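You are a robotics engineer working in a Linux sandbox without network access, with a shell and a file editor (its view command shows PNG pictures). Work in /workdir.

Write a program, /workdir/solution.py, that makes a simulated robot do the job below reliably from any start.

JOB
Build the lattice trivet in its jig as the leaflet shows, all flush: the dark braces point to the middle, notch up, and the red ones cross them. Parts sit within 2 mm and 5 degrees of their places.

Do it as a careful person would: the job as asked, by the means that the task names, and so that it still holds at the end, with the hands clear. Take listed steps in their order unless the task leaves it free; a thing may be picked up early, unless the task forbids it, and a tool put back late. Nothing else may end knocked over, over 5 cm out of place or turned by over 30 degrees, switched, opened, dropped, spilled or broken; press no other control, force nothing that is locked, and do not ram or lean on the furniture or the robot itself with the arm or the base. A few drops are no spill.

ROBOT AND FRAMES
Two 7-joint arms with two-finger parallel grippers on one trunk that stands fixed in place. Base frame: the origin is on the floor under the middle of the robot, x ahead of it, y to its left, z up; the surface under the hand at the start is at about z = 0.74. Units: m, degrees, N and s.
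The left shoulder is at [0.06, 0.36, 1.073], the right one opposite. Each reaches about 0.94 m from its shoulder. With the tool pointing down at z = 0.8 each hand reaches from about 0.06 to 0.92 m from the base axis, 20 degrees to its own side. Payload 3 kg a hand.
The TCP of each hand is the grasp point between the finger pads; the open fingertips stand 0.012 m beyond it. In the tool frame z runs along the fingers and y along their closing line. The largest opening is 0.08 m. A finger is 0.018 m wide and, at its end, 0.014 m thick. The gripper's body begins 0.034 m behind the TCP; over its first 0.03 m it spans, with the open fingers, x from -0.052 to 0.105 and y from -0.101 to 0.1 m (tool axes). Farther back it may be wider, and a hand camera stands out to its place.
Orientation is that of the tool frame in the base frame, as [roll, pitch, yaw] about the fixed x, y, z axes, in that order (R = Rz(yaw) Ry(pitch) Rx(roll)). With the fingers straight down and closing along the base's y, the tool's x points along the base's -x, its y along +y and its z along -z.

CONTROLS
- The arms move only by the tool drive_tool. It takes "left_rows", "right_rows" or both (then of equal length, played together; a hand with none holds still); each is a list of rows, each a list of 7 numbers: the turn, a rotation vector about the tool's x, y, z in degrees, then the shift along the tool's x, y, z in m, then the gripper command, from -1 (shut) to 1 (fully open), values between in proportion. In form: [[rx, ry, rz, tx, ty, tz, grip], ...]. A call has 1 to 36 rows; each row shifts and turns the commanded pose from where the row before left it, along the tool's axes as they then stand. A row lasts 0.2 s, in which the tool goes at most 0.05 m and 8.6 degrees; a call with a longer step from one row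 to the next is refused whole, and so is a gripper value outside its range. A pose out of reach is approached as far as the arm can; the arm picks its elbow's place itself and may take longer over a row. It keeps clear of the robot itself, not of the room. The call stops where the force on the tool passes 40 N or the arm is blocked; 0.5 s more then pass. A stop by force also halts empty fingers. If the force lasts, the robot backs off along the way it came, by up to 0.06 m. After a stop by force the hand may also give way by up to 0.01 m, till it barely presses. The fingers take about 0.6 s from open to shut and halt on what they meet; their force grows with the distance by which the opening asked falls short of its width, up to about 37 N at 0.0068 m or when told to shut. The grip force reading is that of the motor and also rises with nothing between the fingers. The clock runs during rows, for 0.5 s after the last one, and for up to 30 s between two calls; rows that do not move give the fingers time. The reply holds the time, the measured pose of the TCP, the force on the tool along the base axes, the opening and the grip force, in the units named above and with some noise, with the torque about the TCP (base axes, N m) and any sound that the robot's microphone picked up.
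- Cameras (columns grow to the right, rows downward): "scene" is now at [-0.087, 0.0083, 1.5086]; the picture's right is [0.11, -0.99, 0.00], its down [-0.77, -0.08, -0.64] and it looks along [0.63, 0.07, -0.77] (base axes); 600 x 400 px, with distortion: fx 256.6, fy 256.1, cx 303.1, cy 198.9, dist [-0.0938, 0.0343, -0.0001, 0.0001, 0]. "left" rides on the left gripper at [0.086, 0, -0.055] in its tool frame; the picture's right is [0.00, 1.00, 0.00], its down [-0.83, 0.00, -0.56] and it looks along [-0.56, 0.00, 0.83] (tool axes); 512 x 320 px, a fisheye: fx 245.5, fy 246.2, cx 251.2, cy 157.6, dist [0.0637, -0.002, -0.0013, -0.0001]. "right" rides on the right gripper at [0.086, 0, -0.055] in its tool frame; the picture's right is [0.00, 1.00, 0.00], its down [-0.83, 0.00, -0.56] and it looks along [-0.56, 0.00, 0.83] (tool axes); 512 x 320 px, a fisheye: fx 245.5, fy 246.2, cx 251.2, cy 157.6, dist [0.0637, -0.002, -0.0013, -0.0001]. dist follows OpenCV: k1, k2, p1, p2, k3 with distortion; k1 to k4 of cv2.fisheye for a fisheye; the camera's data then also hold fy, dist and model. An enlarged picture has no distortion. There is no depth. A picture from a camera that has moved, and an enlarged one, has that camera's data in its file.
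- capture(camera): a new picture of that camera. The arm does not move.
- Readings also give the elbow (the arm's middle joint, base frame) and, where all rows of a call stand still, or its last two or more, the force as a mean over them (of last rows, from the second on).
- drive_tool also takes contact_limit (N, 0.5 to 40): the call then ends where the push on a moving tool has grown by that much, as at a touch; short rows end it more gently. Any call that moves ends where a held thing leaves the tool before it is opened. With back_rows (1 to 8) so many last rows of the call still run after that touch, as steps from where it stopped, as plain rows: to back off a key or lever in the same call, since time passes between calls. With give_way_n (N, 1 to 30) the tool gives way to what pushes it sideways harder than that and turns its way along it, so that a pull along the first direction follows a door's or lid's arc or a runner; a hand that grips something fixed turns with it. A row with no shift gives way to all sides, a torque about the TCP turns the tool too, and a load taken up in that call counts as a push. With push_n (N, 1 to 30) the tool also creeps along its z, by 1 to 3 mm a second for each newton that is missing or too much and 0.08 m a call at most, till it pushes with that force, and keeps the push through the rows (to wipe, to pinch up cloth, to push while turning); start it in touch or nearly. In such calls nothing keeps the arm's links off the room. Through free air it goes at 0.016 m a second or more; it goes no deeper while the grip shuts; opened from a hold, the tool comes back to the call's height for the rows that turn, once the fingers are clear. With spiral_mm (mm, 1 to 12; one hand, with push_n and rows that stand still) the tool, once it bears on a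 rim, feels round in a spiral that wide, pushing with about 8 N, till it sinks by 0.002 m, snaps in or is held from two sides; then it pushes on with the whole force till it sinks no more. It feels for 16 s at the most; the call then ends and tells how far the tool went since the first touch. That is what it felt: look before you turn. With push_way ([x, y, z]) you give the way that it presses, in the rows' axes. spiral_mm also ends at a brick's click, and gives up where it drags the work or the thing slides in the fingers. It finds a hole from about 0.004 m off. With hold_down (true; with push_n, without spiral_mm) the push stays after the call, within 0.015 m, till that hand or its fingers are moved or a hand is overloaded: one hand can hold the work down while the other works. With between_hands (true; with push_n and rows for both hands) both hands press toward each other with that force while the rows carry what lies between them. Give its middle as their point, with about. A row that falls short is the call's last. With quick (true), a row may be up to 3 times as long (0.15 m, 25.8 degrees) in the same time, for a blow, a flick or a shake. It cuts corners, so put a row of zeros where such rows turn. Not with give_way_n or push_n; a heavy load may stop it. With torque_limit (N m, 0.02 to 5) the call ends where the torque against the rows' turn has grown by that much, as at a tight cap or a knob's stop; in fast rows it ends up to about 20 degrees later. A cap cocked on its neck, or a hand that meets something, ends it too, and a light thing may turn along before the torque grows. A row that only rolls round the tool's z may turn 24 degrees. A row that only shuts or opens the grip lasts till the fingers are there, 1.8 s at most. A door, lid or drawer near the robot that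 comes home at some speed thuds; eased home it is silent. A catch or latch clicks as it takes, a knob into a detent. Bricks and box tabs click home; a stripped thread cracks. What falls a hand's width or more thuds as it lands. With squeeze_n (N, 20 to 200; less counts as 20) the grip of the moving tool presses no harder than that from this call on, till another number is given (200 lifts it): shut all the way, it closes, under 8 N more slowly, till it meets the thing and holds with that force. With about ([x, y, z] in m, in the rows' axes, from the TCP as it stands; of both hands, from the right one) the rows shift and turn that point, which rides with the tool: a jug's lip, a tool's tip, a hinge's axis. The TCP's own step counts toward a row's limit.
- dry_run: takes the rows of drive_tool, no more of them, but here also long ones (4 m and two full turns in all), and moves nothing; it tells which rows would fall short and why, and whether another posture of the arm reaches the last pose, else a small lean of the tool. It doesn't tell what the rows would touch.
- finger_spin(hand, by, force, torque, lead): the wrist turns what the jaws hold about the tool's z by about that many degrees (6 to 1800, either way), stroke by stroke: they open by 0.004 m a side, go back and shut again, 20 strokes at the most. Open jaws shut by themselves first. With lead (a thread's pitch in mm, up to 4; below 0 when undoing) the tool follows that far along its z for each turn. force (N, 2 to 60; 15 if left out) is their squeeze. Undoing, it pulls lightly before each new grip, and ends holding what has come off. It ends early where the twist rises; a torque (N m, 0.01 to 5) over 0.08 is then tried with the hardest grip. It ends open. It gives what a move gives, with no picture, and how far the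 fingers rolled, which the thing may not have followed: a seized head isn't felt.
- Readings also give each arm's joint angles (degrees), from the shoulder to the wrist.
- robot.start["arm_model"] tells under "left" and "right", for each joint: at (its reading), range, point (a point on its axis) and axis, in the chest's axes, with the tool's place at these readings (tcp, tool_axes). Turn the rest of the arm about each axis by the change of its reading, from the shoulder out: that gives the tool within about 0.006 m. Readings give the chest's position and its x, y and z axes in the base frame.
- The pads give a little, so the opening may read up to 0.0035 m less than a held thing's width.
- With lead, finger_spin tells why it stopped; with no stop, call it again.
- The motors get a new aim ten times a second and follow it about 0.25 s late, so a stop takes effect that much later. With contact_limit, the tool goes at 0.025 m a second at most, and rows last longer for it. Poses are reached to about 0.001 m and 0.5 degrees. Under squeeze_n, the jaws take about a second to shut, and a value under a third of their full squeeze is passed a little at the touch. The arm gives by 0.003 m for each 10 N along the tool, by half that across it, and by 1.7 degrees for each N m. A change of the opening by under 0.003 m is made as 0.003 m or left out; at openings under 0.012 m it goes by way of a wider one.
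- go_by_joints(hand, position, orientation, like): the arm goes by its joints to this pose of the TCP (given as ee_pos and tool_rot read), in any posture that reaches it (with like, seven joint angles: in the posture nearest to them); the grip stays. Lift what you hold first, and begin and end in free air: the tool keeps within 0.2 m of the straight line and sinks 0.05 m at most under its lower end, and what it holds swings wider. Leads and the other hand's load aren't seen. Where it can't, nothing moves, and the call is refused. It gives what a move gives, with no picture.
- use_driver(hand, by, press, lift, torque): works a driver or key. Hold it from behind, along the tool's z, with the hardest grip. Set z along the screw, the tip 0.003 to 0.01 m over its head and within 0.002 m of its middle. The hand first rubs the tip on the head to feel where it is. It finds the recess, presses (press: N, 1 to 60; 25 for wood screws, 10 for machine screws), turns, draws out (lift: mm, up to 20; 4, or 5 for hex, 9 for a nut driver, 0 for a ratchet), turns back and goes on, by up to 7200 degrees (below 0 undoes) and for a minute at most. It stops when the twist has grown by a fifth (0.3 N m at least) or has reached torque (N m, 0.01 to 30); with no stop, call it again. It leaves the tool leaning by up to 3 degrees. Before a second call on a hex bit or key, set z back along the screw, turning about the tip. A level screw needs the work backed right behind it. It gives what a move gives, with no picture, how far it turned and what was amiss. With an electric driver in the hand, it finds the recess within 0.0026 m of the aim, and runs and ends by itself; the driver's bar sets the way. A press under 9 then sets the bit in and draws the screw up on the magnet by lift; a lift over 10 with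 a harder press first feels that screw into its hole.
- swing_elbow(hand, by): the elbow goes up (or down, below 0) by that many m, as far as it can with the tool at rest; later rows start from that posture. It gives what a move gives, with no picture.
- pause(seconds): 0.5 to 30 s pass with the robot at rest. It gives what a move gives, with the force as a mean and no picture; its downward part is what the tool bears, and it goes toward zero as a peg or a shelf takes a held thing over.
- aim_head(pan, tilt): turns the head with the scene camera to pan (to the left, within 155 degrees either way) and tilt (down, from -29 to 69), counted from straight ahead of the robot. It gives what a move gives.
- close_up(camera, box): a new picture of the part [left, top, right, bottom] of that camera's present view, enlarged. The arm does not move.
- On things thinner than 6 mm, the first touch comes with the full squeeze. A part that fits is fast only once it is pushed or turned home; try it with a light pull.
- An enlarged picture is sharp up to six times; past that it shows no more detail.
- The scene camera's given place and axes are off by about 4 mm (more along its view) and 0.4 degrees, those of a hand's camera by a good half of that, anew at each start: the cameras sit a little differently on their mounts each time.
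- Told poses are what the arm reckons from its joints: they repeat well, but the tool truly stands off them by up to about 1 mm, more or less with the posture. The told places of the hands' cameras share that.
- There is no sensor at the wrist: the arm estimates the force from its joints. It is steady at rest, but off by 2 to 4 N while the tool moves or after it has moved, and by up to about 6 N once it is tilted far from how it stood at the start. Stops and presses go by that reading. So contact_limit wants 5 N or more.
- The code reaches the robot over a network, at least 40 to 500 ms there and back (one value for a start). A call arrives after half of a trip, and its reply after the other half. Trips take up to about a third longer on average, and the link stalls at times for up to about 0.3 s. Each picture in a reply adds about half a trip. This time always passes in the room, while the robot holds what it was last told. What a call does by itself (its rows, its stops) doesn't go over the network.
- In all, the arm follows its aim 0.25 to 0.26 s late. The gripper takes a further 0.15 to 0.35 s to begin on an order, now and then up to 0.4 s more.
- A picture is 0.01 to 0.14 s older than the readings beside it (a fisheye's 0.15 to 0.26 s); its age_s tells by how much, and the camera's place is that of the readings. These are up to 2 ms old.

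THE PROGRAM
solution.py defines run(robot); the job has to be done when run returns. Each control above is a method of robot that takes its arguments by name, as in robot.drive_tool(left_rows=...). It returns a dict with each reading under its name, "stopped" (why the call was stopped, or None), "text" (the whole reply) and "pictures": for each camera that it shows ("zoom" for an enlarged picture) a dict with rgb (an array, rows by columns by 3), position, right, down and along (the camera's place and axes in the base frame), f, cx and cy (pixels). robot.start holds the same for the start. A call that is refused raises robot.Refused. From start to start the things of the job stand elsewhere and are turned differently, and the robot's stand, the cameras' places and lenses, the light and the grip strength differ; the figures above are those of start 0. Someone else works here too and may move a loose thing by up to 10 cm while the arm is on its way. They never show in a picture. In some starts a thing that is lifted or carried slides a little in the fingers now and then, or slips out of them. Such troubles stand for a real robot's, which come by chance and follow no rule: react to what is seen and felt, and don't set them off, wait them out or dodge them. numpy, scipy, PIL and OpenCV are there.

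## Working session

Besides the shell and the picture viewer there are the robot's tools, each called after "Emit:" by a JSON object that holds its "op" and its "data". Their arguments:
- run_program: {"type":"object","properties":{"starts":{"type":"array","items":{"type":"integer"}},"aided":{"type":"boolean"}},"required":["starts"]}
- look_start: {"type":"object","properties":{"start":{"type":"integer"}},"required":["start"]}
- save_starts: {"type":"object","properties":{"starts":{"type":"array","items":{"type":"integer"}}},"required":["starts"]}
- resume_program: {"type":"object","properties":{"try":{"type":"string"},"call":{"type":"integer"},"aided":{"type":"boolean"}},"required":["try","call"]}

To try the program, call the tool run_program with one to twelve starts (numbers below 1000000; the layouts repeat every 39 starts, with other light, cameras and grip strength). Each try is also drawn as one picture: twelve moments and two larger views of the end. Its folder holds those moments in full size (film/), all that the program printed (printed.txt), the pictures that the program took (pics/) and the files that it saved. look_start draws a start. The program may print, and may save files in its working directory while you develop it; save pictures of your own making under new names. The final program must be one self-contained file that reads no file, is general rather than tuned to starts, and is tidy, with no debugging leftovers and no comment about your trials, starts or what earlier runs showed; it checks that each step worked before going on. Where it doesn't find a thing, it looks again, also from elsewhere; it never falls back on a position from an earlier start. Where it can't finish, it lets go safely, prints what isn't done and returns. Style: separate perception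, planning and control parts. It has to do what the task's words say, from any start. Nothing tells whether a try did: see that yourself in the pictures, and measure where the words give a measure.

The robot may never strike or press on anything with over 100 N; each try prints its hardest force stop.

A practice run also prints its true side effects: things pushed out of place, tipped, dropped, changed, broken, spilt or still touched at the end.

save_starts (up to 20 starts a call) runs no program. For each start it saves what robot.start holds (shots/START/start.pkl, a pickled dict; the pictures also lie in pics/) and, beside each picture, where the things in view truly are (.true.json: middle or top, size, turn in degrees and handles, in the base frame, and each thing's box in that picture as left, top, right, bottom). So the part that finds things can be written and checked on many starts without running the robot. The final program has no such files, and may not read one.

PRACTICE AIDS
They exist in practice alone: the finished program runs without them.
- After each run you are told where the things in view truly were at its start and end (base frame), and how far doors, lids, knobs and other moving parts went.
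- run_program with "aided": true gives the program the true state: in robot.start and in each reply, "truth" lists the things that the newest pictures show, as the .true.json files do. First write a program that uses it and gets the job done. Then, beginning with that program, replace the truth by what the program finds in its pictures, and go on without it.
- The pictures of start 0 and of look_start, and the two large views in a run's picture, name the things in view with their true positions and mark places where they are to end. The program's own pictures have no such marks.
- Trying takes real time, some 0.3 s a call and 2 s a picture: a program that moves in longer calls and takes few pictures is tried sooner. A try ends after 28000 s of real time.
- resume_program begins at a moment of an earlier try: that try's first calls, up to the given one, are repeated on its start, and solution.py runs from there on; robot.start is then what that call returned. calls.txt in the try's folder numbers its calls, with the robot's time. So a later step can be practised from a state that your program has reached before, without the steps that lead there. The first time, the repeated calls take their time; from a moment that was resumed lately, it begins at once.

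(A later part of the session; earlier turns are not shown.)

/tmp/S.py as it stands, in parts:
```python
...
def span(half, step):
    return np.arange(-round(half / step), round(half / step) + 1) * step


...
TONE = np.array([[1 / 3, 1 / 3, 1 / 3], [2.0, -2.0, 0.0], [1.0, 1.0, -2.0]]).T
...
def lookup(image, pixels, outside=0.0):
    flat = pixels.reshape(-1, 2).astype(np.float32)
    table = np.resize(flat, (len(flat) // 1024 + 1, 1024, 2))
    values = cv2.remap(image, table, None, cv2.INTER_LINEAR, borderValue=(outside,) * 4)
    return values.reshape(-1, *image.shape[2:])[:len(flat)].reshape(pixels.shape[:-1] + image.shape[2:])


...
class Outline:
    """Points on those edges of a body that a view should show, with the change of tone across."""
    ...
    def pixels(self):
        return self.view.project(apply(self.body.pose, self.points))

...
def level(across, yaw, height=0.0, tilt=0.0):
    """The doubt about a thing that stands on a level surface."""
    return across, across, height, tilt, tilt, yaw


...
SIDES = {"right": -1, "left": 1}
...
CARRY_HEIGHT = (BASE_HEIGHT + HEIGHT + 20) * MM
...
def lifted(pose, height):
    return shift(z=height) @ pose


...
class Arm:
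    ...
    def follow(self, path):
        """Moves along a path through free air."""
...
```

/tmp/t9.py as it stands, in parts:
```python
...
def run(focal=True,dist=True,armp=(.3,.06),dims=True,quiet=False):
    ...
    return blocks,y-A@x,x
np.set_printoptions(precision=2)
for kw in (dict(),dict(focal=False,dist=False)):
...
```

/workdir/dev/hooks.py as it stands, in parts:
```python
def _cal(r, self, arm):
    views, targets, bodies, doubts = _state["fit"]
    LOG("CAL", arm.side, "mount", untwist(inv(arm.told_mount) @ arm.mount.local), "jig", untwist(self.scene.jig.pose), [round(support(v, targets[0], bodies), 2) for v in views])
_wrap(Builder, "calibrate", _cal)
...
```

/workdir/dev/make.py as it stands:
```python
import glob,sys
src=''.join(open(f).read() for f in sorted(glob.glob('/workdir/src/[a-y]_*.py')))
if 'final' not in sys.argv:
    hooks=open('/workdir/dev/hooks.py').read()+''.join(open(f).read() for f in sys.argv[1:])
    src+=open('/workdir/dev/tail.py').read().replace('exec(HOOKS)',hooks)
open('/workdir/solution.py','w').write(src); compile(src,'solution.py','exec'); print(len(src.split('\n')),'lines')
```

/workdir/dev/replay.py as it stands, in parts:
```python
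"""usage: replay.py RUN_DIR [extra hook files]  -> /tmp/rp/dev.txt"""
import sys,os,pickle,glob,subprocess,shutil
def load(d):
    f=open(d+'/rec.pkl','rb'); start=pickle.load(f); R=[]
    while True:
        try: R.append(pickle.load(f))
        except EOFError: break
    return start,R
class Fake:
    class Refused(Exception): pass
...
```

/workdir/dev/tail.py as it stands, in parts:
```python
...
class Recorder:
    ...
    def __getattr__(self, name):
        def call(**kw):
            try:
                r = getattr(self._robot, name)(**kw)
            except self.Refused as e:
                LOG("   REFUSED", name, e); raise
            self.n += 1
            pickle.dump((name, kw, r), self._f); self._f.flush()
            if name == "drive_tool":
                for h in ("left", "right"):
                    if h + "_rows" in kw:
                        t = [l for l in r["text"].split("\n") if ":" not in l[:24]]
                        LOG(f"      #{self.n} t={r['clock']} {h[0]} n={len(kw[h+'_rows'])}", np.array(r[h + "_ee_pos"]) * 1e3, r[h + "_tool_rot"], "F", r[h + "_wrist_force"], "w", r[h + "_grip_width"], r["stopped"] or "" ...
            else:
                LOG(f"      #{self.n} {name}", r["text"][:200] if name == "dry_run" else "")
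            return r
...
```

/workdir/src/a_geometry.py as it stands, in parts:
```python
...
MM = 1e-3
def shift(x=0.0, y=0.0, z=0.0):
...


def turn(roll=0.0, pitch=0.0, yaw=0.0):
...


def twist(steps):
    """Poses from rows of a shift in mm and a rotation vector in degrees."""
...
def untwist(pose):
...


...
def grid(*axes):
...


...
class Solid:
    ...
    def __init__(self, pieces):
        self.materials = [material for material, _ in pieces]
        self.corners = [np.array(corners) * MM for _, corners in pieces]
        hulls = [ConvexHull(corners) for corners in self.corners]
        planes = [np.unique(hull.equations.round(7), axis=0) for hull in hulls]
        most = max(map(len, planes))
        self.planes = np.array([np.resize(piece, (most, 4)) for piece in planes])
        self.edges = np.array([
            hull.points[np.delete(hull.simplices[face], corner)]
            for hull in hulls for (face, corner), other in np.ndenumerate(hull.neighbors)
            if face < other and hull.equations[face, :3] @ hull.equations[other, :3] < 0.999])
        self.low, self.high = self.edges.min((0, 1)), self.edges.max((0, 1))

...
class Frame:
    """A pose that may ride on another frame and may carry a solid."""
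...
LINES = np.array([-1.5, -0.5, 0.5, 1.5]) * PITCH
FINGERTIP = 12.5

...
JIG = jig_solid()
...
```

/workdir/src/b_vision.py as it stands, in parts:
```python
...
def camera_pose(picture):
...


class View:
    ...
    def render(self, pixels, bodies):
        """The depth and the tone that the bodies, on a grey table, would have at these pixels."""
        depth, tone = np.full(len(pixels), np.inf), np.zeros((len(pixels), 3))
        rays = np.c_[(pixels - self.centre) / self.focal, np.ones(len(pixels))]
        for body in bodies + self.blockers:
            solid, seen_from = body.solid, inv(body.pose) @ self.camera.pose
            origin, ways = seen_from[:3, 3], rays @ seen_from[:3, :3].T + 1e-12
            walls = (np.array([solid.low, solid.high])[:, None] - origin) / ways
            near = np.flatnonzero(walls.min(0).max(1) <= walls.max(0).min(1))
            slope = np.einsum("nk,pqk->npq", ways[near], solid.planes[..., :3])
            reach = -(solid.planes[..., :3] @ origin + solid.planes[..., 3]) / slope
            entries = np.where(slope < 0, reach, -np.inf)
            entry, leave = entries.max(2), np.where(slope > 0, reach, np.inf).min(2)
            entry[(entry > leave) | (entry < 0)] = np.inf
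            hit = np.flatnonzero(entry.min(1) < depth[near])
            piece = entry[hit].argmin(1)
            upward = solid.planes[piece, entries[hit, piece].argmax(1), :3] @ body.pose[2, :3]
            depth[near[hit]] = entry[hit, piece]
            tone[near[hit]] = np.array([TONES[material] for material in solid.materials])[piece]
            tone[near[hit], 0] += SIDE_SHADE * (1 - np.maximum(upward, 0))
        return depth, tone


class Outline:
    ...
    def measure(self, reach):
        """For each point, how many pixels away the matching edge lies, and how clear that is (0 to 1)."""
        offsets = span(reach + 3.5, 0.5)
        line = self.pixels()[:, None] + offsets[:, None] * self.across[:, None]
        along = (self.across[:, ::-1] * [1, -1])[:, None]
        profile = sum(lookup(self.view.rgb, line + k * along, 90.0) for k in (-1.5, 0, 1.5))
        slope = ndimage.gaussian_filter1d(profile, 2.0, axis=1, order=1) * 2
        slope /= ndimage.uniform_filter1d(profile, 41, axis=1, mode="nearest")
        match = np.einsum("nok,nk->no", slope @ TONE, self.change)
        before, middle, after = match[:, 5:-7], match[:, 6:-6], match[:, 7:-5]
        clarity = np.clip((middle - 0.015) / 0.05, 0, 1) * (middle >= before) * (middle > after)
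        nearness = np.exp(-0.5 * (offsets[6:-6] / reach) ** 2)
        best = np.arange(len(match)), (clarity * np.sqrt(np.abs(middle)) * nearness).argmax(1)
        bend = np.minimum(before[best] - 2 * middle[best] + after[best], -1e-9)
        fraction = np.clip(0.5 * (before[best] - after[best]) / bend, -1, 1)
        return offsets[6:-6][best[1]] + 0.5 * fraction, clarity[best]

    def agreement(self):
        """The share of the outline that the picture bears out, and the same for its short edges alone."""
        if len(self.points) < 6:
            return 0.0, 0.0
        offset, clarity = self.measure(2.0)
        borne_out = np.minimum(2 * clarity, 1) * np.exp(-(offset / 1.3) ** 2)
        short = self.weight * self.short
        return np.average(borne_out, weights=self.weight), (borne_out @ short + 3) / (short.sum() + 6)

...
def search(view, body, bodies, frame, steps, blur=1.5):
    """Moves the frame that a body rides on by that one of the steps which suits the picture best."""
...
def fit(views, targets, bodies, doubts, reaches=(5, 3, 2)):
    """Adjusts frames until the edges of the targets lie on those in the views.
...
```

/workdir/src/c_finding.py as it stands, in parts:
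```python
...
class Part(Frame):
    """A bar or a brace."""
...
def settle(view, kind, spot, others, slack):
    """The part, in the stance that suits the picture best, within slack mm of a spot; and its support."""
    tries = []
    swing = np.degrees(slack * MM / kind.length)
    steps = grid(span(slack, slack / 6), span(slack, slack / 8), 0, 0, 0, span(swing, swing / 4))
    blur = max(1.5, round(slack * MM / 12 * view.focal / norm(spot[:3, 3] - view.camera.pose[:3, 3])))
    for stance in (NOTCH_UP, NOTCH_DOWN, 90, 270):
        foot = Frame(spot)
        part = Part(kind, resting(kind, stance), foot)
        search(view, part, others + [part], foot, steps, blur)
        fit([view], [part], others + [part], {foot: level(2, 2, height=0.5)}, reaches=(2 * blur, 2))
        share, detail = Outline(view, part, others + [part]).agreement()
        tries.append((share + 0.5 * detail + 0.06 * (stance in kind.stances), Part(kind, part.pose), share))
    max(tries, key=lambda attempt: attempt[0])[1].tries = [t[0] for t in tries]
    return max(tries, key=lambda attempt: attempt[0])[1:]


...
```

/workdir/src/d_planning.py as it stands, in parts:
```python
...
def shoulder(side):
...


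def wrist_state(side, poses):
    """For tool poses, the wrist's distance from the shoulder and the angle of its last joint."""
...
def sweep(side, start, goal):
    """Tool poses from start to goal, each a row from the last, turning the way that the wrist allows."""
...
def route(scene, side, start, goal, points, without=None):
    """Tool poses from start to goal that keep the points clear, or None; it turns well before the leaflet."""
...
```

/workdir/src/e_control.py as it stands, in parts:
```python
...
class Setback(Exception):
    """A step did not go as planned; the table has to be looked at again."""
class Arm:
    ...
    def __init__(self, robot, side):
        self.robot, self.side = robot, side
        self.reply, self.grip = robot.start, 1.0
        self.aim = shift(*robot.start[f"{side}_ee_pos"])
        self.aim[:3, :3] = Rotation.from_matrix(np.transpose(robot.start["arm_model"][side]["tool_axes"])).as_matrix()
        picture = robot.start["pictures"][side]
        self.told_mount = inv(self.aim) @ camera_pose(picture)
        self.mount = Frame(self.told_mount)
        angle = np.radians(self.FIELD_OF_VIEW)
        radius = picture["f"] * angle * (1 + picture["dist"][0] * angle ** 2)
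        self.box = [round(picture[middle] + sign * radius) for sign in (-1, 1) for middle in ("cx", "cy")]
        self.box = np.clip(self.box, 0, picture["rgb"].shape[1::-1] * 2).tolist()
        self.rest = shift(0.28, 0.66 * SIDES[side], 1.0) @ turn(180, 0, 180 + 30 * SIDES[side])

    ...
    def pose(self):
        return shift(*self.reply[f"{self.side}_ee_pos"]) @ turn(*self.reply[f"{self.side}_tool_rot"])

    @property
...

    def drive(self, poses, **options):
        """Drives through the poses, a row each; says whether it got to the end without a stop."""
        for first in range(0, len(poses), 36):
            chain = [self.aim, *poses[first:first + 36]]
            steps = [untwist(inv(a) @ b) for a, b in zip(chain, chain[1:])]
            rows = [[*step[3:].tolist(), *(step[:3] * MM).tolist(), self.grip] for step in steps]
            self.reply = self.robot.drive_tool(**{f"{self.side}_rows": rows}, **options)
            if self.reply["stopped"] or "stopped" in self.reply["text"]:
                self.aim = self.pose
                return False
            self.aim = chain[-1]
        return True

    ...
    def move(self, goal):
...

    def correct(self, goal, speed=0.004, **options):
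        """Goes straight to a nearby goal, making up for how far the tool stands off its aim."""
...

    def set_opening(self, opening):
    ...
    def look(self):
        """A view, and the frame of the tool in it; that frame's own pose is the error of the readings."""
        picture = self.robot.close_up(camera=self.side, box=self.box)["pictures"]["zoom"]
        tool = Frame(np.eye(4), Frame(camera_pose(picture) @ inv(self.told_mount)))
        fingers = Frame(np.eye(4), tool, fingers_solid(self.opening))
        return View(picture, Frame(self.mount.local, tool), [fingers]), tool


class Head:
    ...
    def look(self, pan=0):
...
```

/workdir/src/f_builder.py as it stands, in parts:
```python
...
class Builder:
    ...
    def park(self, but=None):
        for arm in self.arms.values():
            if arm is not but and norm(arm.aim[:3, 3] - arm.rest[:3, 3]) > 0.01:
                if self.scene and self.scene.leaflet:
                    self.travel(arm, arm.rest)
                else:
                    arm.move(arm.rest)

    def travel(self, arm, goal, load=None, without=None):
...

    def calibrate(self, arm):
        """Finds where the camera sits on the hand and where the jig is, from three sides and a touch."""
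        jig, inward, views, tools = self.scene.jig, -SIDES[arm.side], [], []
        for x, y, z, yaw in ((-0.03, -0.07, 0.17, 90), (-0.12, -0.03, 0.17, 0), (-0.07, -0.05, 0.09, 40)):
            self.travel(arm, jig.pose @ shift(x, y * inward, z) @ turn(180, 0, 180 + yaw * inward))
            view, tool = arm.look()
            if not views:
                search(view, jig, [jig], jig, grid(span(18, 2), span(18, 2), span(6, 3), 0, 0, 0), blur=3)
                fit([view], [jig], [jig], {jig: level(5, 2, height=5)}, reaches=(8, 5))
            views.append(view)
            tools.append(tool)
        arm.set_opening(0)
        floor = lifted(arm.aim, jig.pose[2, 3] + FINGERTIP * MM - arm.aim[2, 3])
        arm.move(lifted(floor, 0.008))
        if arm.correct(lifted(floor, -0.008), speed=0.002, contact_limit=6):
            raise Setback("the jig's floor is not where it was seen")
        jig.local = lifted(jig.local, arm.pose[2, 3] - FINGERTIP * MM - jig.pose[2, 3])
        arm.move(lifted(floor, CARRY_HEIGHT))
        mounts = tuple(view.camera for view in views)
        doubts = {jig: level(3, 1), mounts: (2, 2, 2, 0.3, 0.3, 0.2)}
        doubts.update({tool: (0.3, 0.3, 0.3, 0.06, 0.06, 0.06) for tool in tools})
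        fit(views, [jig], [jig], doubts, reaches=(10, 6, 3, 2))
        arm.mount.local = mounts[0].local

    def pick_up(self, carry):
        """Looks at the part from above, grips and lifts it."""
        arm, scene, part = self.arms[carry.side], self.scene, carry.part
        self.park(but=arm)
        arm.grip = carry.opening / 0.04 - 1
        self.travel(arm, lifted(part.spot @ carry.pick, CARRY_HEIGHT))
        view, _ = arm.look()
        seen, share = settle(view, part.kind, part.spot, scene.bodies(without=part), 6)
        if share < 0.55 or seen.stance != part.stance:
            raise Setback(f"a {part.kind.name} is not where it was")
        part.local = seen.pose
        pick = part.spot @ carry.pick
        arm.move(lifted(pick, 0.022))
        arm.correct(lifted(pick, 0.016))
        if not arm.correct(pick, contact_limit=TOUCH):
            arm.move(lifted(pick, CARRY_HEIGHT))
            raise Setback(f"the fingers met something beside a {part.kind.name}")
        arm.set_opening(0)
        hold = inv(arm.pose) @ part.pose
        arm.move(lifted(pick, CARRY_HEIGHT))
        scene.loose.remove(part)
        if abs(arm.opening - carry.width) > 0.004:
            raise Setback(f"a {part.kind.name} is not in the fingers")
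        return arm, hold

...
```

```bash
cd /workdir; cat > /tmp/t10.py <<'EOF'
exec(open('/tmp/t9.py').read().split("np.set_printoptions(precision=2)")[0])
np.set_printoptions(precision=2)
def make(g):
    def measure(self, reach):
        offsets = span(reach + 3.5, 0.5)
        line = self.pixels()[:, None] + offsets[:, None] * self.across[:, None]
        along = (self.across[:, ::-1] * [1, -1])[:, None]
        profile = sum(lookup(self.view.rgb, line + k * along, 90.0)**g for k in (-1.5, 0, 1.5))
        slope = ndimage.gaussian_filter1d(profile, 2.0, axis=1, order=1) * 2/g
        slope /= ndimage.uniform_filter1d(profile, 41, axis=1, mode="nearest")
        match = np.einsum("nok,nk->no", slope @ TONE, self.change)
        before, middle, after = match[:, 5:-7], match[:, 6:-6], match[:, 7:-5]
        clarity = np.clip((middle - 0.015) / 0.05, 0, 1) * (middle >= before) * (middle > after)
        nearness = np.exp(-0.5 * (offsets[6:-6] / reach) ** 2)
        best = np.arange(len(match)), (clarity * np.sqrt(np.abs(middle)) * nearness).argmax(1)
        bend = np.minimum(before[best] - 2 * middle[best] + after[best], -1e-9)
        fraction = np.clip(0.5 * (before[best] - after[best]) / bend, -1, 1)
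        return offsets[6:-6][best[1]] + 0.5 * fraction, clarity[best]
    return measure
for g in (1.6,2.2):
    S.Outline.measure=make(g); print('gamma',g); blocks,res,x=run(focal=False,dist=False)
EOF
python3 /tmp/t10.py
```

```text
gamma 1.6
rms 0.20962133521100457 before 0.2977300378724907
{'inner': (0.07, 0.06), 'slotend': (-0.0, 0.06), 'outer': (-0.16, 0.07), 'RL': (-0.24, 0.07), 'BX': (-0.31, 0.07), 'BY': (-0.15, 0.07), 'RH': (-0.1, 0.01), 'BH': (1.34, 0.09), 'slot/2': (0.01, 0.0), 'pitch*1.5': (-0.06, 0.05), 'bias': (-0.19, 0.08)}
18 r jig [624.74  84.21 751.84   0.  ] mount [-1.33 -1.72  4.83  0.06  0.11  0.22] f%,k%,bias [ 0.   -0.    0.02] tool sd [0.06 0.13 0.17 0.03 0.04 0.02]
18 l jig [625.72  86.26 750.65   0.12] mount [-0.87 -0.16 -0.11  0.05 -0.06  0.05] f%,k%,bias [-0.   -0.    0.01] tool sd [0.21 0.12 0.15 0.03 0.04 0.02]
2 r jig [623.94  36.12 750.69   0.24] mount [ 0.45 -0.6  -5.28 -0.07  0.19 -0.31] f%,k%,bias [ 0.   -0.    0.05] tool sd [0.12 0.25 0.16 0.03 0.03 0.03]
2 l jig [624.65  34.1  752.07   0.01] mount [ 1.39 -1.02  3.76 -0.25  0.22  0.03] f%,k%,bias [-0.   -0.   -0.13] tool sd [0.15 0.45 0.19 0.04 0.03 0.03]
6 r jig [625.91  34.76 751.7    0.08] mount [-2.52  1.79  1.57  0.07  0.05  0.38] f%,k%,bias [0.   0.   0.01] tool sd [0.13 0.27 0.11 0.09 0.1  0.03]
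6 l jig [624.25  35.67 750.25  -0.12] mount [ 1.32  1.38 -2.46 -0.15 -0.03 -0.15] f%,k%,bias [ 0.   -0.    0.01] tool sd [0.15 0.14 0.13 0.04 0.05 0.02]
gamma 2.2
rms 0.2187331492514927 before 0.351322911958737
{'inner': (-0.09, 0.06), 'slotend': (-0.14, 0.06), 'outer': (-0.41, 0.07), 'RL': (-0.44, 0.07), 'BX': (-0.5, 0.07), 'BY': (-0.38, 0.07), 'RH': (-0.04, 0.01), 'BH': (1.08, 0.09), 'slot/2': (0.03, 0.0), 'pitch*1.5': (-0.19, 0.05), 'bias': (-0.07, 0.08)}
18 r jig [624.77  84.13 752.09  -0.  ] mount [-1.33 -1.36  4.78  0.07  0.1   0.22] f%,k%,bias [-0.   -0.   -0.01] tool sd [0.07 0.14 0.19 0.04 0.02 0.02]
18 l jig [625.71  86.35 750.65   0.14] mount [-0.89  0.04  0.07  0.05 -0.04  0.04] f%,k%,bias [-0.   -0.    0.01] tool sd [0.17 0.13 0.13 0.03 0.04 0.02]
2 r jig [624.    36.05 750.85   0.21] mount [ 0.39 -0.22 -5.24 -0.05  0.18 -0.29] f%,k%,bias [ 0.   -0.    0.03] tool sd [0.09 0.21 0.22 0.05 0.02 0.02]
2 l jig [624.69  34.23 752.29   0.05] mount [ 1.3  -0.7   3.72 -0.23  0.25 -0.01] f%,k%,bias [-0.   -0.   -0.08] tool sd [0.11 0.42 0.18 0.04 0.03 0.03]
6 r jig [625.94  34.7  751.86   0.07] mount [-2.5   2.14  1.61  0.09  0.04  0.39] f%,k%,bias [ 0. -0.  0.] tool sd [0.13 0.27 0.14 0.09 0.09 0.03]
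6 l jig [624.24  35.82 750.4   -0.03] mount [ 1.07  1.64 -2.47 -0.14  0.04 -0.22] f%,k%,bias [-0.   -0.    0.03] tool sd [0.13 0.16 0.11 0.04 0.04 0.02]
```

```bash
cd /workdir; python3 - <<'EOF'
import re
def sub(f,a,b):
    s=open(f).read(); assert a in s,(f,a); open(f,'w').write(s.replace(a,b,1))
sub('src/a_geometry.py','FINGERTIP = 12.5','FINGERTIP = 12.2')
sub('src/b_vision.py','''        profile = sum(lookup(self.view.rgb, line + k * along, 90.0) for k in (-1.5, 0, 1.5))
        slope = ndimage.gaussian_filter1d(profile, 2.0, axis=1, order=1) * 2
        slope /= ndimage.uniform_filter1d(profile, 41, axis=1, mode="nearest")
''','''        # Squaring undoes the camera's gamma, which would shift each edge toward its dark side.
        light = sum(lookup(self.view.rgb, line + k * along, 90.0) ** 2 for k in (-1.5, 0, 1.5))
        slope = ndimage.gaussian_filter1d(light, 2.0, axis=1, order=1)
        slope /= ndimage.uniform_filter1d(light, 41, axis=1, mode="nearest")
''')
sub('src/e_control.py','''        self.reply, self.grip = robot.start, 1.0
''','''        self.reply, self.grip = robot.start, 1.0
        self.bias = np.eye(4)
''')
sub('src/e_control.py','''        return shift(*self.reply[f"{self.side}_ee_pos"]) @ turn(*self.reply[f"{self.side}_tool_rot"])
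''','''        return self.bias @ shift(*self.reply[f"{self.side}_ee_pos"]) @ turn(*self.reply[f"{self.side}_tool_rot"])
''')
sub('src/e_control.py','''    def drive(self''','''    def set_bias(self, bias):
        """Sets the shift from the arm's own readings to the frame that both arms share."""
        self.aim, self.bias = bias @ inv(self.bias) @ self.aim, bias

    def drive(self''')
sub('src/e_control.py','Frame(camera_pose(picture) @ inv(self.told_mount)))','Frame(self.bias @ camera_pose(picture) @ inv(self.told_mount)))')
s=open('src/f_builder.py').read()
a=s.index('    def calibrate('); b=s.index('    def pick_up(')
s=s[:a]+'''    def calibrate(self, arm):
        """Finds where the camera sits on the hand, from three sides and a touch; returns the jig's pose."""
        jig, inward, views, tools = Frame(self.scene.jig.pose, solid=JIG), -SIDES[arm.side], [], []
        self.park(but=arm)
        for x, y, z, yaw in ((-0.03, -0.07, 0.17, 90), (-0.12, -0.03, 0.17, 0), (-0.07, -0.05, 0.08, 40)):
            self.travel(arm, self.scene.jig.pose @ shift(x, y * inward, z) @ turn(180, 0, 180 + yaw * inward))
            view, tool = arm.look()
            views.append(view)
            tools.append(tool)
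        search(views[0], jig, [jig], jig, grid(span(18, 2), span(18, 2), span(9, 3), 0, 0, 0), blur=3)
        fit(views[:1], [jig], [jig], {jig: level(5, 2, height=5)}, reaches=(8, 5))
        mounts = tuple(view.camera for view in views)
        doubts = {mounts: (2, 2, 5, 0.3, 0.3, 0.3), **{tool: (0.3, 0.3, 0.3, 0.06, 0.06, 0.06) for tool in tools}}
        fit(views, [jig], [jig], {jig: level(5, 1, height=5), **doubts}, reaches=(12, 8, 4))
        arm.set_opening(0)
        floor = lifted(arm.aim, jig.pose[2, 3] + FINGERTIP * MM - arm.aim[2, 3])
        arm.move(lifted(floor, 0.015))
        if arm.correct(lifted(floor, -0.015), speed=0.002, contact_limit=6):
            raise Setback("the jig's floor is not where it was seen")
        sink = shift(z=arm.pose[2, 3] - floor[2, 3])
        arm.move(lifted(floor, CARRY_HEIGHT))
        for frame in (jig, *mounts):
            frame.local = inv(frame.pose @ inv(frame.local)) @ sink @ frame.pose
        fit(views, [jig], [jig], {jig: level(3, 1), **doubts}, reaches=(5, 3, 2))
        arm.mount.local = mounts[0].local
        return jig.pose

'''+s[b:]
s=s.replace('''        for arm in self.arms.values():
            self.park(but=arm)
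            self.calibrate(arm)
''','''        right, left = seen = [self.calibrate(arm) for arm in self.arms.values()]
        jig.local = right @ twist(untwist(inv(right) @ left) / 2)
        for arm, pose in zip(self.arms.values(), seen):
            arm.set_bias(shift(*jig.pose[:3, 3] - pose[:3, 3]))
''')
open('src/f_builder.py','w').write(s)
sub('dev/hooks.py','"jig", untwist(self.scene.jig.pose)','"jig", untwist(r)')
sub('dev/tail.py','''t = [l for l in r["text"].split("\\n") if ":" not in l[:24]]''','''t = [l for l in r["text"].split("\\n") if ":" not in l[:24] and "joints allow" not in l]''')
sub('dev/tail.py','r["stopped"] or "", " ".join(t)[:260]','" ".join(t)[:90] or r["stopped"] or ""')
EOF
cat /tmp/x.py; echo '_steps=leaflet_steps
def leaflet_steps(): return _steps()[:6]' > /tmp/x.py; python3 dev/make.py /tmp/x.py
```

```text
def _run2(robot):
    b=Builder(robot); b.park(); view=b.head.look(); jig=find_jig(view,.74); b.scene=Scene(jig); b.find_surroundings(view)
    jig.local[2,3]=.752
    for arm in b.arms.values():
        b.park(but=arm); i=-SIDES[arm.side]
        for x,y,z,yaw,pitch in ((-.03,-.07,.17,90,0),(0,-.05,.25,90,-10),(0,-.06,.06,90,0),(-.06,-.06,.035,90,0),(-.07,-.05,.09,40,0),(-.12,-.03,.17,0,0),(-.08,0,.10,0,-20),(-.05,-.08,.05,0,0),(-.08,.03,.13,-45,0),(-.04,.04,.10,-80,10)):
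            try: b.travel(arm,jig.pose@shift(x,y*i,z)@turn(180,pitch,180+yaw*i)); arm.look()
            except Setback as e: LOG(e)
        b.travel(arm,jig.pose@shift(-.07,-.05*i,.05)@turn(180,0,180+40*i)); arm.set_opening(0); arm.move(lifted(arm.aim,-.032))
        arm.correct(lifted(arm.aim,-.012),speed=.002,contact_limit=6); LOG('touch',arm.pose[2,3]); arm.look(); arm.move(lifted(arm.aim,.05))
run=_run2
1119 lines
```

Emit:
{"op": "run_program", "data": {"starts": [18]}}

```text
start 18: the program ran to its end; ended at 75 s after 32 calls; force stops 0; side effects: none; picture: runs/010_start18/film.png
truly, at the start (base frame, m): 
truly, at the end (base frame, m): 
50, in pick_up
    self.travel(arm, lifted(part.spot @ carry.pick, CARRY_HEIGHT))
    ~~~~~~~~~~~^^^^^^^^^^^^^^^^^^^^^^^^^^^^^^^^^^^^^^^^^^^^^^^^^^^
  File "solution.py", line 887, in travel
    raise Setback(f"the {arm.side} hand has no free way")
<run_path>.Setback: the right hand has no free way
```

```bash
cd /workdir; grep -v close_up runs/010_start18/dev.txt | cut -c1-260
```

```text
      #1 t=5.3 r n=23 [ 279.5 -660.2  999.4] [-180.0, 0.2, 150.0] F [1.2, 0.7, 1.1] w 0.08 
      #2 t=9.0 l n=15 [ 279.9  659.9 1000.5] [-179.9, 0.0, -150.2] F [-0.4, 0.7, 0.7] w 0.08 
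      #3 aim_head 
      #4 capture 
      #11 t=19.8 r n=26 [599.1  11.2 917.5] [180.0, -0.2, -90.5] F [0.6, 0.1, 0.5] w 0.08 
      #13 t=24.7 r n=19 [508.9  52.2 917.3] [179.9, 0.0, 180.0] F [1.8, -0.1, 0.6] w 0.08 
      #15 t=27.6 r n=9 [559.2  31.8 827.3] [180.0, 0.1, -140.3] F [1.0, -0.4, -0.1] w 0.08 
      #17 t=30.1 r n=1 [558.9  31.9 827.1] [180.0, 0.0, -140.3] F [1.1, -0.5, -0.2] w 0.0 
      #18 t=31.4 r n=3 [558.9  31.8 783. ] [180.0, 0.0, -140.3] F [-0.6, -0.2, 1.6] w 0.0 
      #19 t=34.7 r n=16 [559.   31.9 764.4] [180.0, 0.0, -140.3] F [0.5, 0.5, 1.0] w 0.0 stopped in row 13 (right hand): the force on the tool changed by as much as was asked; the
      #20 t=36.0 r n=3 [558.5  31.8 816.9] [180.0, 0.0, -140.3] F [0.1, -0.3, 0.0] w 0.0 
CAL right mount [-1.44 -1.17  4.36  0.09  0.13  0.04] jig [624.75  84.27 752.2    0.     0.     0.18] [np.float64(0.94), np.float64(0.93), np.float64(0.92)]
      #21 t=42.4 r n=27 [ 280.2 -660.7  999.3] [-180.0, 0.2, 150.0] F [0.6, 1.3, -1.2] w 0.0 
      #22 t=48.0 l n=24 [597.5 151.2 918.2] [179.9, 0.0, 89.7] F [-0.3, -0.4, 0.3] w 0.08 
      #24 t=52.9 l n=19 [507.2 111.3 917.6] [179.9, 0.0, 179.5] F [0.8, -0.2, -0.2] w 0.08 
      #26 t=55.8 l n=9 [557.3 130.8 828. ] [-180.0, 0.0, 139.8] F [-0.2, 0.2, 1.1] w 0.08 
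      #28 t=58.0 l n=1 [557.3 130.7 828.1] [-180.0, 0.0, 139.8] F [-0.1, 0.2, 1.1] w 0.0 
      #29 t=59.3 l n=3 [557.4 131.2 778. ] [-180.0, 0.0, 139.8] F [-0.9, 0.4, 1.2] w 0.0 
      #30 t=62.1 l n=16 [558.4 131.3 764.1] [-180.0, 0.0, 139.8] F [-0.4, 0.1, 0.8] w 0.0 stopped in row 10 (left hand): the force on the tool changed by as much as was asked; the 
      #31 t=63.4 l n=3 [559.2 131.7 812.1] [-180.0, 0.0, 139.8] F [0.2, -0.3, -0.4] w 0.0 
CAL left mount [-0.93  0.65 -1.47  0.07 -0.06  0.11] jig [625.62  86.12 751.9    0.     0.     0.08] [np.float64(0.93), np.float64(0.94), np.float64(0.94)]
SURVEY leaflet [162.54  24.68   2.98] [0.37 0.58] [('r', 180, [558.0, 461.0], 3), ('r', 180, [588.0, 428.0], -1), ('r', 180, [680.0, 469.0], 1), ('r', 180, [798.0, 442.0], -21), ('b', 180, [590.0, 382.0], 8), ('b', 180, [625.0, 334.0], 3), ('b', 180, [639.0, 2
PLAN lower bar 1 ('right', np.float64(0.27), array([ 449.84, -185.17]), 'pick', array([-180.  ,    0.  ,  -90.06]), 'put', array([180.  ,   0.  , -89.87]), np.float64(0.024))
      #32 t=75.3 l n=22 [281.7 661.4 999.5] [-179.9, 0.1, -150.3] F [0.6, -0.6, -0.6] w 0.0 
Traceback (most recent call last):
  File "solution.py", line 1115, in run
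    _run(rec)
    ~~~~^^^^^
  File "solution.py", line 1030, in run
    Builder(robot).build()
    ~~~~~~~~~~~~~~~~~~~~^^
  File "solution.py", line 1024, in build
    arm, hold = self.pick_up(carry)
                ~~~~~~~~~~~~^^^^^^^
  File "solution.py", line 950, in pick_up
    self.travel(arm, lifted(part.spot @ carry.pick, CARRY_HEIGHT))
    ~~~~~~~~~~~^^^^^^^^^^^^^^^^^^^^^^^^^^^^^^^^^^^^^^^^^^^^^^^^^^^
  File "solution.py", line 887, in travel
    raise Setback(f"the {arm.side} hand has no free way")
<run_path>.Setback: the right hand has no free way

real time 89.28477001190186
```

```bash
cd /workdir; cat > /tmp/sub.py <<'EOF'
def sub(f,a,b):
    f='/workdir/'+f; s=open(f).read(); assert a in s,(f,a); open(f,'w').write(s.replace(a,b,1))
def between(f,a,b,new):
    f='/workdir/'+f; s=open(f).read(); i=s.index(a); j=s.index(b,i) if b else len(s); open(f,'w').write(s[:i]+new+s[j:])
EOF
cp /tmp/sub.py dev/sub.py; python3 - <<'EOF'
exec(open('/workdir/dev/sub.py').read())
between('src/d_planning.py','def sweep(','def route(','''def sweep(side, start, goal):
    """Tool poses a row apart from start to goal, in an arc about the shoulder that the wrist can follow."""
    ends, centre = [], shift(*shoulder(side))
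    for pose in (start, goal):
        x, y, z = pose[:3, 3] - shoulder(side)
        bearing = np.degrees(np.arctan2(y, x))
        roll, pitch, yaw = Rotation.from_matrix(pose[:3, :3]).as_euler("xyz", degrees=True)
        expected = bearing + 180 + SIDES[side] * wrist_state(side, pose)[1]
        ends.append(np.r_[np.hypot(x, y), z, bearing, roll % 360, pitch, yaw + 360 * round((expected - yaw) / 360)])
    change = ends[1] - ends[0]
    length = norm([*change[:2], np.radians(change[2]) * max(ends[0][0], ends[1][0])])
    count = int(1.6 * max(length / 0.048, np.abs(change[3:]).sum() / 8.4)) + 1
    shares = (1 - np.cos(np.linspace(0, np.pi, count + 1)[1:])) / 2
    return np.array([centre @ turn(yaw=bearing) @ shift(radius, 0, z) @ turn(roll, pitch, yaw - bearing)
                     for radius, z, bearing, roll, pitch, yaw in ends[0] + shares[:, None] * change])


''')
EOF
python3 dev/make.py /tmp/x.py
```

```text
1122 lines
```

Emit:
{"op": "run_program", "data": {"starts": [18]}}

```text
start 18: the program ran to its end; ended at 92 s after 38 calls; force stops 0; side effects: none; picture: runs/011_start18/film.png
truly, at the start (base frame, m): 
truly, at the end (base frame, m): 
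.build()
    ~~~~~~~~~~~~~~~~~~~~^^
  File "solution.py", line 1027, in build
    arm, hold = self.pick_up(carry)
                ~~~~~~~~~~~~^^^^^^^
  File "solution.py", line 957, in pick_up
    raise Setback(f"a {part.kind.name} is not where it was")
<run_path>.Setback: a bar is not where it was
```

```bash
cd /workdir; d=$(ls -d runs/*|tail -1); echo $d; sed -n '/^PLAN/,$p' $d/dev.txt | grep -v close_up | cut -c1-230 | head -90
```

```text
runs/011_start18
PLAN lower bar 1 ('right', np.float64(0.27), array([ 449.79, -184.99]), 'pick', array([180. ,   0. , -90.1]), 'put', array([180.  ,   0.  , -89.92]), np.float64(0.024))
      #35 t=85.4 l n=28 [283.  662.6 998.7] [-179.9, -0.3, -150.1] F [-0.2, -0.3, 0.0] w 0.0 
      #36 t=86.3 l n=1 [280.8 661.2 999.8] [-179.9, -0.2, -150.2] F [-0.1, 0.5, -0.3] w 0.0 
      #37 t=91.9 r n=24 [ 451.  -248.6  808.8] [179.7, -0.2, -90.5] F [0.2, -0.9, 0.1] w 0.024 
  SETTLE [0.13 0.28 0.03 0.   0.   0.16] 180 0.92 [1.32 1.37 0.51 0.57]
Traceback (most recent call last):
  File "solution.py", line 1118, in run
    _run(rec)
    ~~~~^^^^^
  File "solution.py", line 1033, in run
    Builder(robot).build()
    ~~~~~~~~~~~~~~~~~~~~^^
  File "solution.py", line 1027, in build
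    arm, hold = self.pick_up(carry)
                ~~~~~~~~~~~~^^^^^^^
  File "solution.py", line 957, in pick_up
    raise Setback(f"a {part.kind.name} is not where it was")
<run_path>.Setback: a bar is not where it was

real time 107.36126136779785
```

```bash
cd /workdir; ls runs/011_start18 | head -30; ls runs/011_start18/pics | tail -3
```

```text
calls.txt
dev.txt
film
film.png
o0034_survey.jpg
o0038_settle.jpg
pics
printed.txt
rec.pkl
solution.py
039_zoom.png
051_zoom.json
051_zoom.png
```

View /workdir/runs/011_start18/o0038_settle.jpg

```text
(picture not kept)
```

```bash
cd /workdir; cat /tmp/t3.py; python3 - <<'EOF'
exec(open('/workdir/dev/sub.py').read())
sub('src/a_geometry.py','''        self.edges = np.array([''','''        # A face that other pieces of its material stand over, as in a notch, gets half the light.
        alike = [np.vstack([corners for material, corners in pieces if material == own]) for own in self.materials]
        self.light = np.array([1 - 0.5 * (corners * MM @ piece[:, :3].T + piece[:, 3] > MM).any(0)
                               for corners, piece in zip(alike, self.planes)])
        self.edges = np.array([''')
sub('src/b_vision.py','''            upward = solid.planes[piece, entries[hit, piece].argmax(1), :3] @ body.pose[2, :3]
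''','''            face = piece, entries[hit, piece].argmax(1)
            upward = solid.planes[face][:, :3] @ body.pose[2, :3] * solid.light[face]
''')
sub('src/b_vision.py','''        """The share of the outline that the picture bears out, and the same for its short edges alone."""''','''        """The share of the outline that the picture bears out, and how much its short edges speak for it."""''')
sub('src/b_vision.py','''        short = self.weight * self.short
        return np.average(borne_out, weights=self.weight), (borne_out @ short + 3) / (short.sum() + 6)''','''        return np.average(borne_out, weights=self.weight), (borne_out - 0.4) @ (self.weight * self.short)''')
sub('src/c_finding.py','tries.append((share + 0.5 * detail + 0.06 * (stance in kind.stances), Part(kind, part.pose), share))','tries.append((share + detail / 40 + 0.06 * (stance in kind.stances), Part(kind, part.pose), share)); globals().setdefault("DBG",[]).append((share,detail))')
EOF
python3 dev/replay.py runs/011_start18 /tmp/x.py 2>&1 | tail -1; grep SETTLE /tmp/rp/dev.txt
```

```text
import sys; sys.path.insert(0,'/workdir/dev')
from lib import *
ims=[]
for s in STARTS:
    L=collected(s); cam=Frame(camera_pose(L[1]['pic'])); v=View(stitch([L[k]['pic'] for k in(2,3,4)]),cam); t=time.time()
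    jig=find_jig(v,.74)
    table=jig.pose@shift(z=-.012); vw=View(L[1]['pic'],cam)
    E=[find_table_edge(vw,table,y) for y in(0,90,180,270)]
    lf=find_leaflet(v,table,jig)
    F=find_parts(v,table@shift((E[0]-E[2])/2,(E[1]-E[3])/2),((E[0]+E[2])/2-.012,(E[1]+E[3])/2-.015),[jig,lf])
    print(s,np.round(E,3),untwist(inv(table)@lf.pose)[[0,1,5]],round(jig.pose[2,3],4),len(F),' '.join(f'{p.kind.name[0]}{p.stance//90}:{p.support:.2f}/{np.diff(sorted(p.tries))[-1]:.2f}' for p in F),round(time.time()-t,1))
    ims.append(overlay(v,F+[lf],F+[jig,lf],scale=1))
    pickle.dump((jig.pose,lf.pose,E,[(p.kind.name,p.pose) for p in F]),open(f'/workdir/dev/layout{s}.pkl','wb'))
montage(ims[:6],2,'/tmp/a.png');montage(ims[6:],2,'/tmp/b.png')

  SETTLE [0.1  0.28 0.02 0.   0.   0.11] 0 0.88 [1.66 1.22 0.17 0.29]
```

```bash
cd /workdir; sed -i 's/; globals().setdefault("DBG",\[\]).append((share,detail))//' src/c_finding.py; python3 /tmp/t3.py; python3 dev/make.py /tmp/x.py
```

```text
1 [0.356 0.599 0.431 0.608] [163.026 -22.301   1.527] 0.7483 16 r2:0.99/0.24 r2:0.97/0.39 r2:0.96/0.43 r2:0.98/0.33 b2:0.76/0.13 b2:0.80/0.34 b2:0.81/0.07 b0:0.93/0.47 b0:0.92/0.57 b2:0.80/0.19 b0:0.91/0.61 b0:0.91/0.29 d0:0.80/0.24 d0:0.99/0.27 d0:0.94/0.23 d0:0.99/0.25 6.8
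2 [0.365 0.602 0.431 0.602] [156.432  93.198   2.504] 0.7542 16 r2:0.99/0.31 r2:0.99/0.22 r2:0.99/0.31 r2:0.98/0.38 b2:0.71/0.06 b0:0.84/0.30 b0:0.68/0.01 b2:0.75/0.11 b0:0.74/0.06 b0:0.90/0.22 b0:0.87/0.32 b0:0.95/0.12 d0:0.95/0.26 d0:0.93/0.29 d0:0.97/0.04 d0:0.95/0.01 6.7
3 [0.356 0.599 0.431 0.605] [168.775 -78.387  -0.362] 0.7486 16 r2:0.99/0.37 r2:0.99/0.27 r2:1.00/0.23 r2:0.98/0.41 b2:0.69/0.09 b2:0.93/0.09 b2:0.72/0.15 b2:0.80/0.07 b0:0.94/0.43 b0:0.92/0.40 b0:0.94/0.29 b0:0.93/0.41 d0:0.98/0.30 d0:0.98/0.33 d0:0.90/0.20 d0:0.93/0.31 6.7
5 [0.359 0.602 0.434 0.605] [153.086  49.701   2.14 ] 0.7575 16 r2:0.99/0.31 r2:0.99/0.25 r2:0.99/0.40 r2:0.99/0.36 b2:0.72/0.06 b2:0.78/0.07 b0:0.96/0.56 b2:0.77/0.11 b2:0.96/0.35 b0:0.96/0.38 b0:0.92/0.20 b0:0.96/0.25 d0:0.95/0.32 d0:0.98/0.24 d0:0.90/0.28 d0:0.97/0.03 6.5
6 [0.362 0.599 0.437 0.605] [164.508 -76.617   0.39 ] 0.754 16 r2:0.99/0.27 r2:0.99/0.36 r2:0.99/0.42 r2:0.99/0.46 b2:0.75/0.20 b2:0.78/0.18 b2:0.66/0.05 b2:0.84/0.06 b0:0.94/0.43 b0:0.91/0.45 b0:0.95/0.41 b0:0.96/0.33 d0:0.97/0.37 d0:0.99/0.31 d0:0.98/0.29 d0:0.95/0.23 6.6
7 [0.359 0.596 0.437 0.608] [169.727 -19.893   1.76 ] 0.7447 16 r2:0.96/0.22 r2:0.99/0.36 r2:0.99/0.41 r2:0.98/0.44 b2:0.74/0.09 b0:0.89/0.53 b0:0.92/0.58 b2:0.80/0.14 b2:0.93/0.32 b2:0.82/0.16 b0:0.94/0.59 b0:0.94/0.44 d0:0.91/0.26 d0:0.98/0.32 d0:0.95/0.27 d0:0.97/0.30 6.7
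8 [0.356 0.218 0.437 0.605] [161.472  11.002   0.849] 0.7509 9 b2:0.71/0.07 b0:0.90/0.51 b0:0.94/0.28 b0:0.92/0.24 b0:0.63/0.10 d0:0.95/0.23 d0:0.96/0.19 d0:0.90/0.10 d0:0.93/0.20 5.2
11 [0.356 0.224 0.431 0.602] [163.487  84.944   0.473] 0.7531 9 b2:0.69/0.04 b0:0.91/0.14 b0:0.92/0.26 b0:0.95/0.24 b0:0.86/0.26 d0:0.92/0.24 d0:0.96/0.30 d0:0.89/0.13 d0:0.92/0.23 5.3
12 [0.356 0.599 0.434 0.605] [161.494  64.157  -0.304] 0.7526 16 r2:0.98/0.34 r2:0.99/0.30 r2:0.98/0.38 r2:0.99/0.34 b2:0.74/0.11 b2:0.94/0.26 b2:0.87/0.42 b2:0.88/0.36 b0:0.92/0.59 b0:0.91/0.59 b0:0.93/0.43 b0:0.93/0.33 d0:0.96/0.14 d0:0.96/0.23 d0:0.96/0.21 d0:0.96/0.30 6.4
13 [0.359 0.602 0.431 0.605] [160.118 -43.856   0.453] 0.7525 16 r2:0.99/0.34 r2:0.99/0.42 r2:0.99/0.48 r2:0.98/0.40 b0:0.66/0.09 b2:0.67/0.05 b2:0.74/0.08 b2:0.68/0.01 b0:0.91/0.33 b0:0.92/0.06 b0:0.91/0.44 b0:0.90/0.48 d0:0.98/0.36 d0:0.95/0.28 d0:0.96/0.26 d0:0.98/0.28 7.1
18 [0.356 0.599 0.431 0.605] [163.016  25.226   2.598] 0.7475 16 r2:0.99/0.45 r2:0.99/0.39 r2:0.99/0.44 r2:0.97/0.35 b2:0.76/0.08 b0:0.73/0.01 b2:0.74/0.10 b0:0.72/0.01 b0:0.88/0.52 b0:0.94/0.44 b0:0.95/0.26 b0:0.92/0.50 d0:0.99/0.23 d0:0.97/0.36 d0:0.98/0.29 d0:0.99/0.33 7.0
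19 [0.353 0.599 0.437 0.608] [166.924  13.468  -1.159] 0.7403 16 r2:0.99/0.37 r2:0.99/0.33 r2:0.99/0.24 r2:0.97/0.37 b2:0.69/0.14 b2:0.64/0.02 b0:0.87/0.47 b2:0.70/0.11 b0:0.86/0.33 b2:0.80/0.08 b0:0.88/0.43 b0:0.85/0.18 d0:0.96/0.25 d0:0.93/0.26 d0:0.98/0.28 d0:0.96/0.22 6.7
1126 lines
```

Emit:
{"op": "run_program", "data": {"starts": [18]}}

```text
start 18: the program ran to its end; ended at 162 s after 82 calls; force stops 0; side effects: none; picture: runs/012_start18/film.png
truly, at the start (base frame, m): 
truly, at the end (base frame, m): 
.build()
    ~~~~~~~~~~~~~~~~~~~~^^
  File "solution.py", line 1031, in build
    arm, hold = self.pick_up(carry)
                ~~~~~~~~~~~~^^^^^^^
  File "solution.py", line 961, in pick_up
    raise Setback(f"a {part.kind.name} is not where it was")
<run_path>.Setback: a bar is not where it was
```

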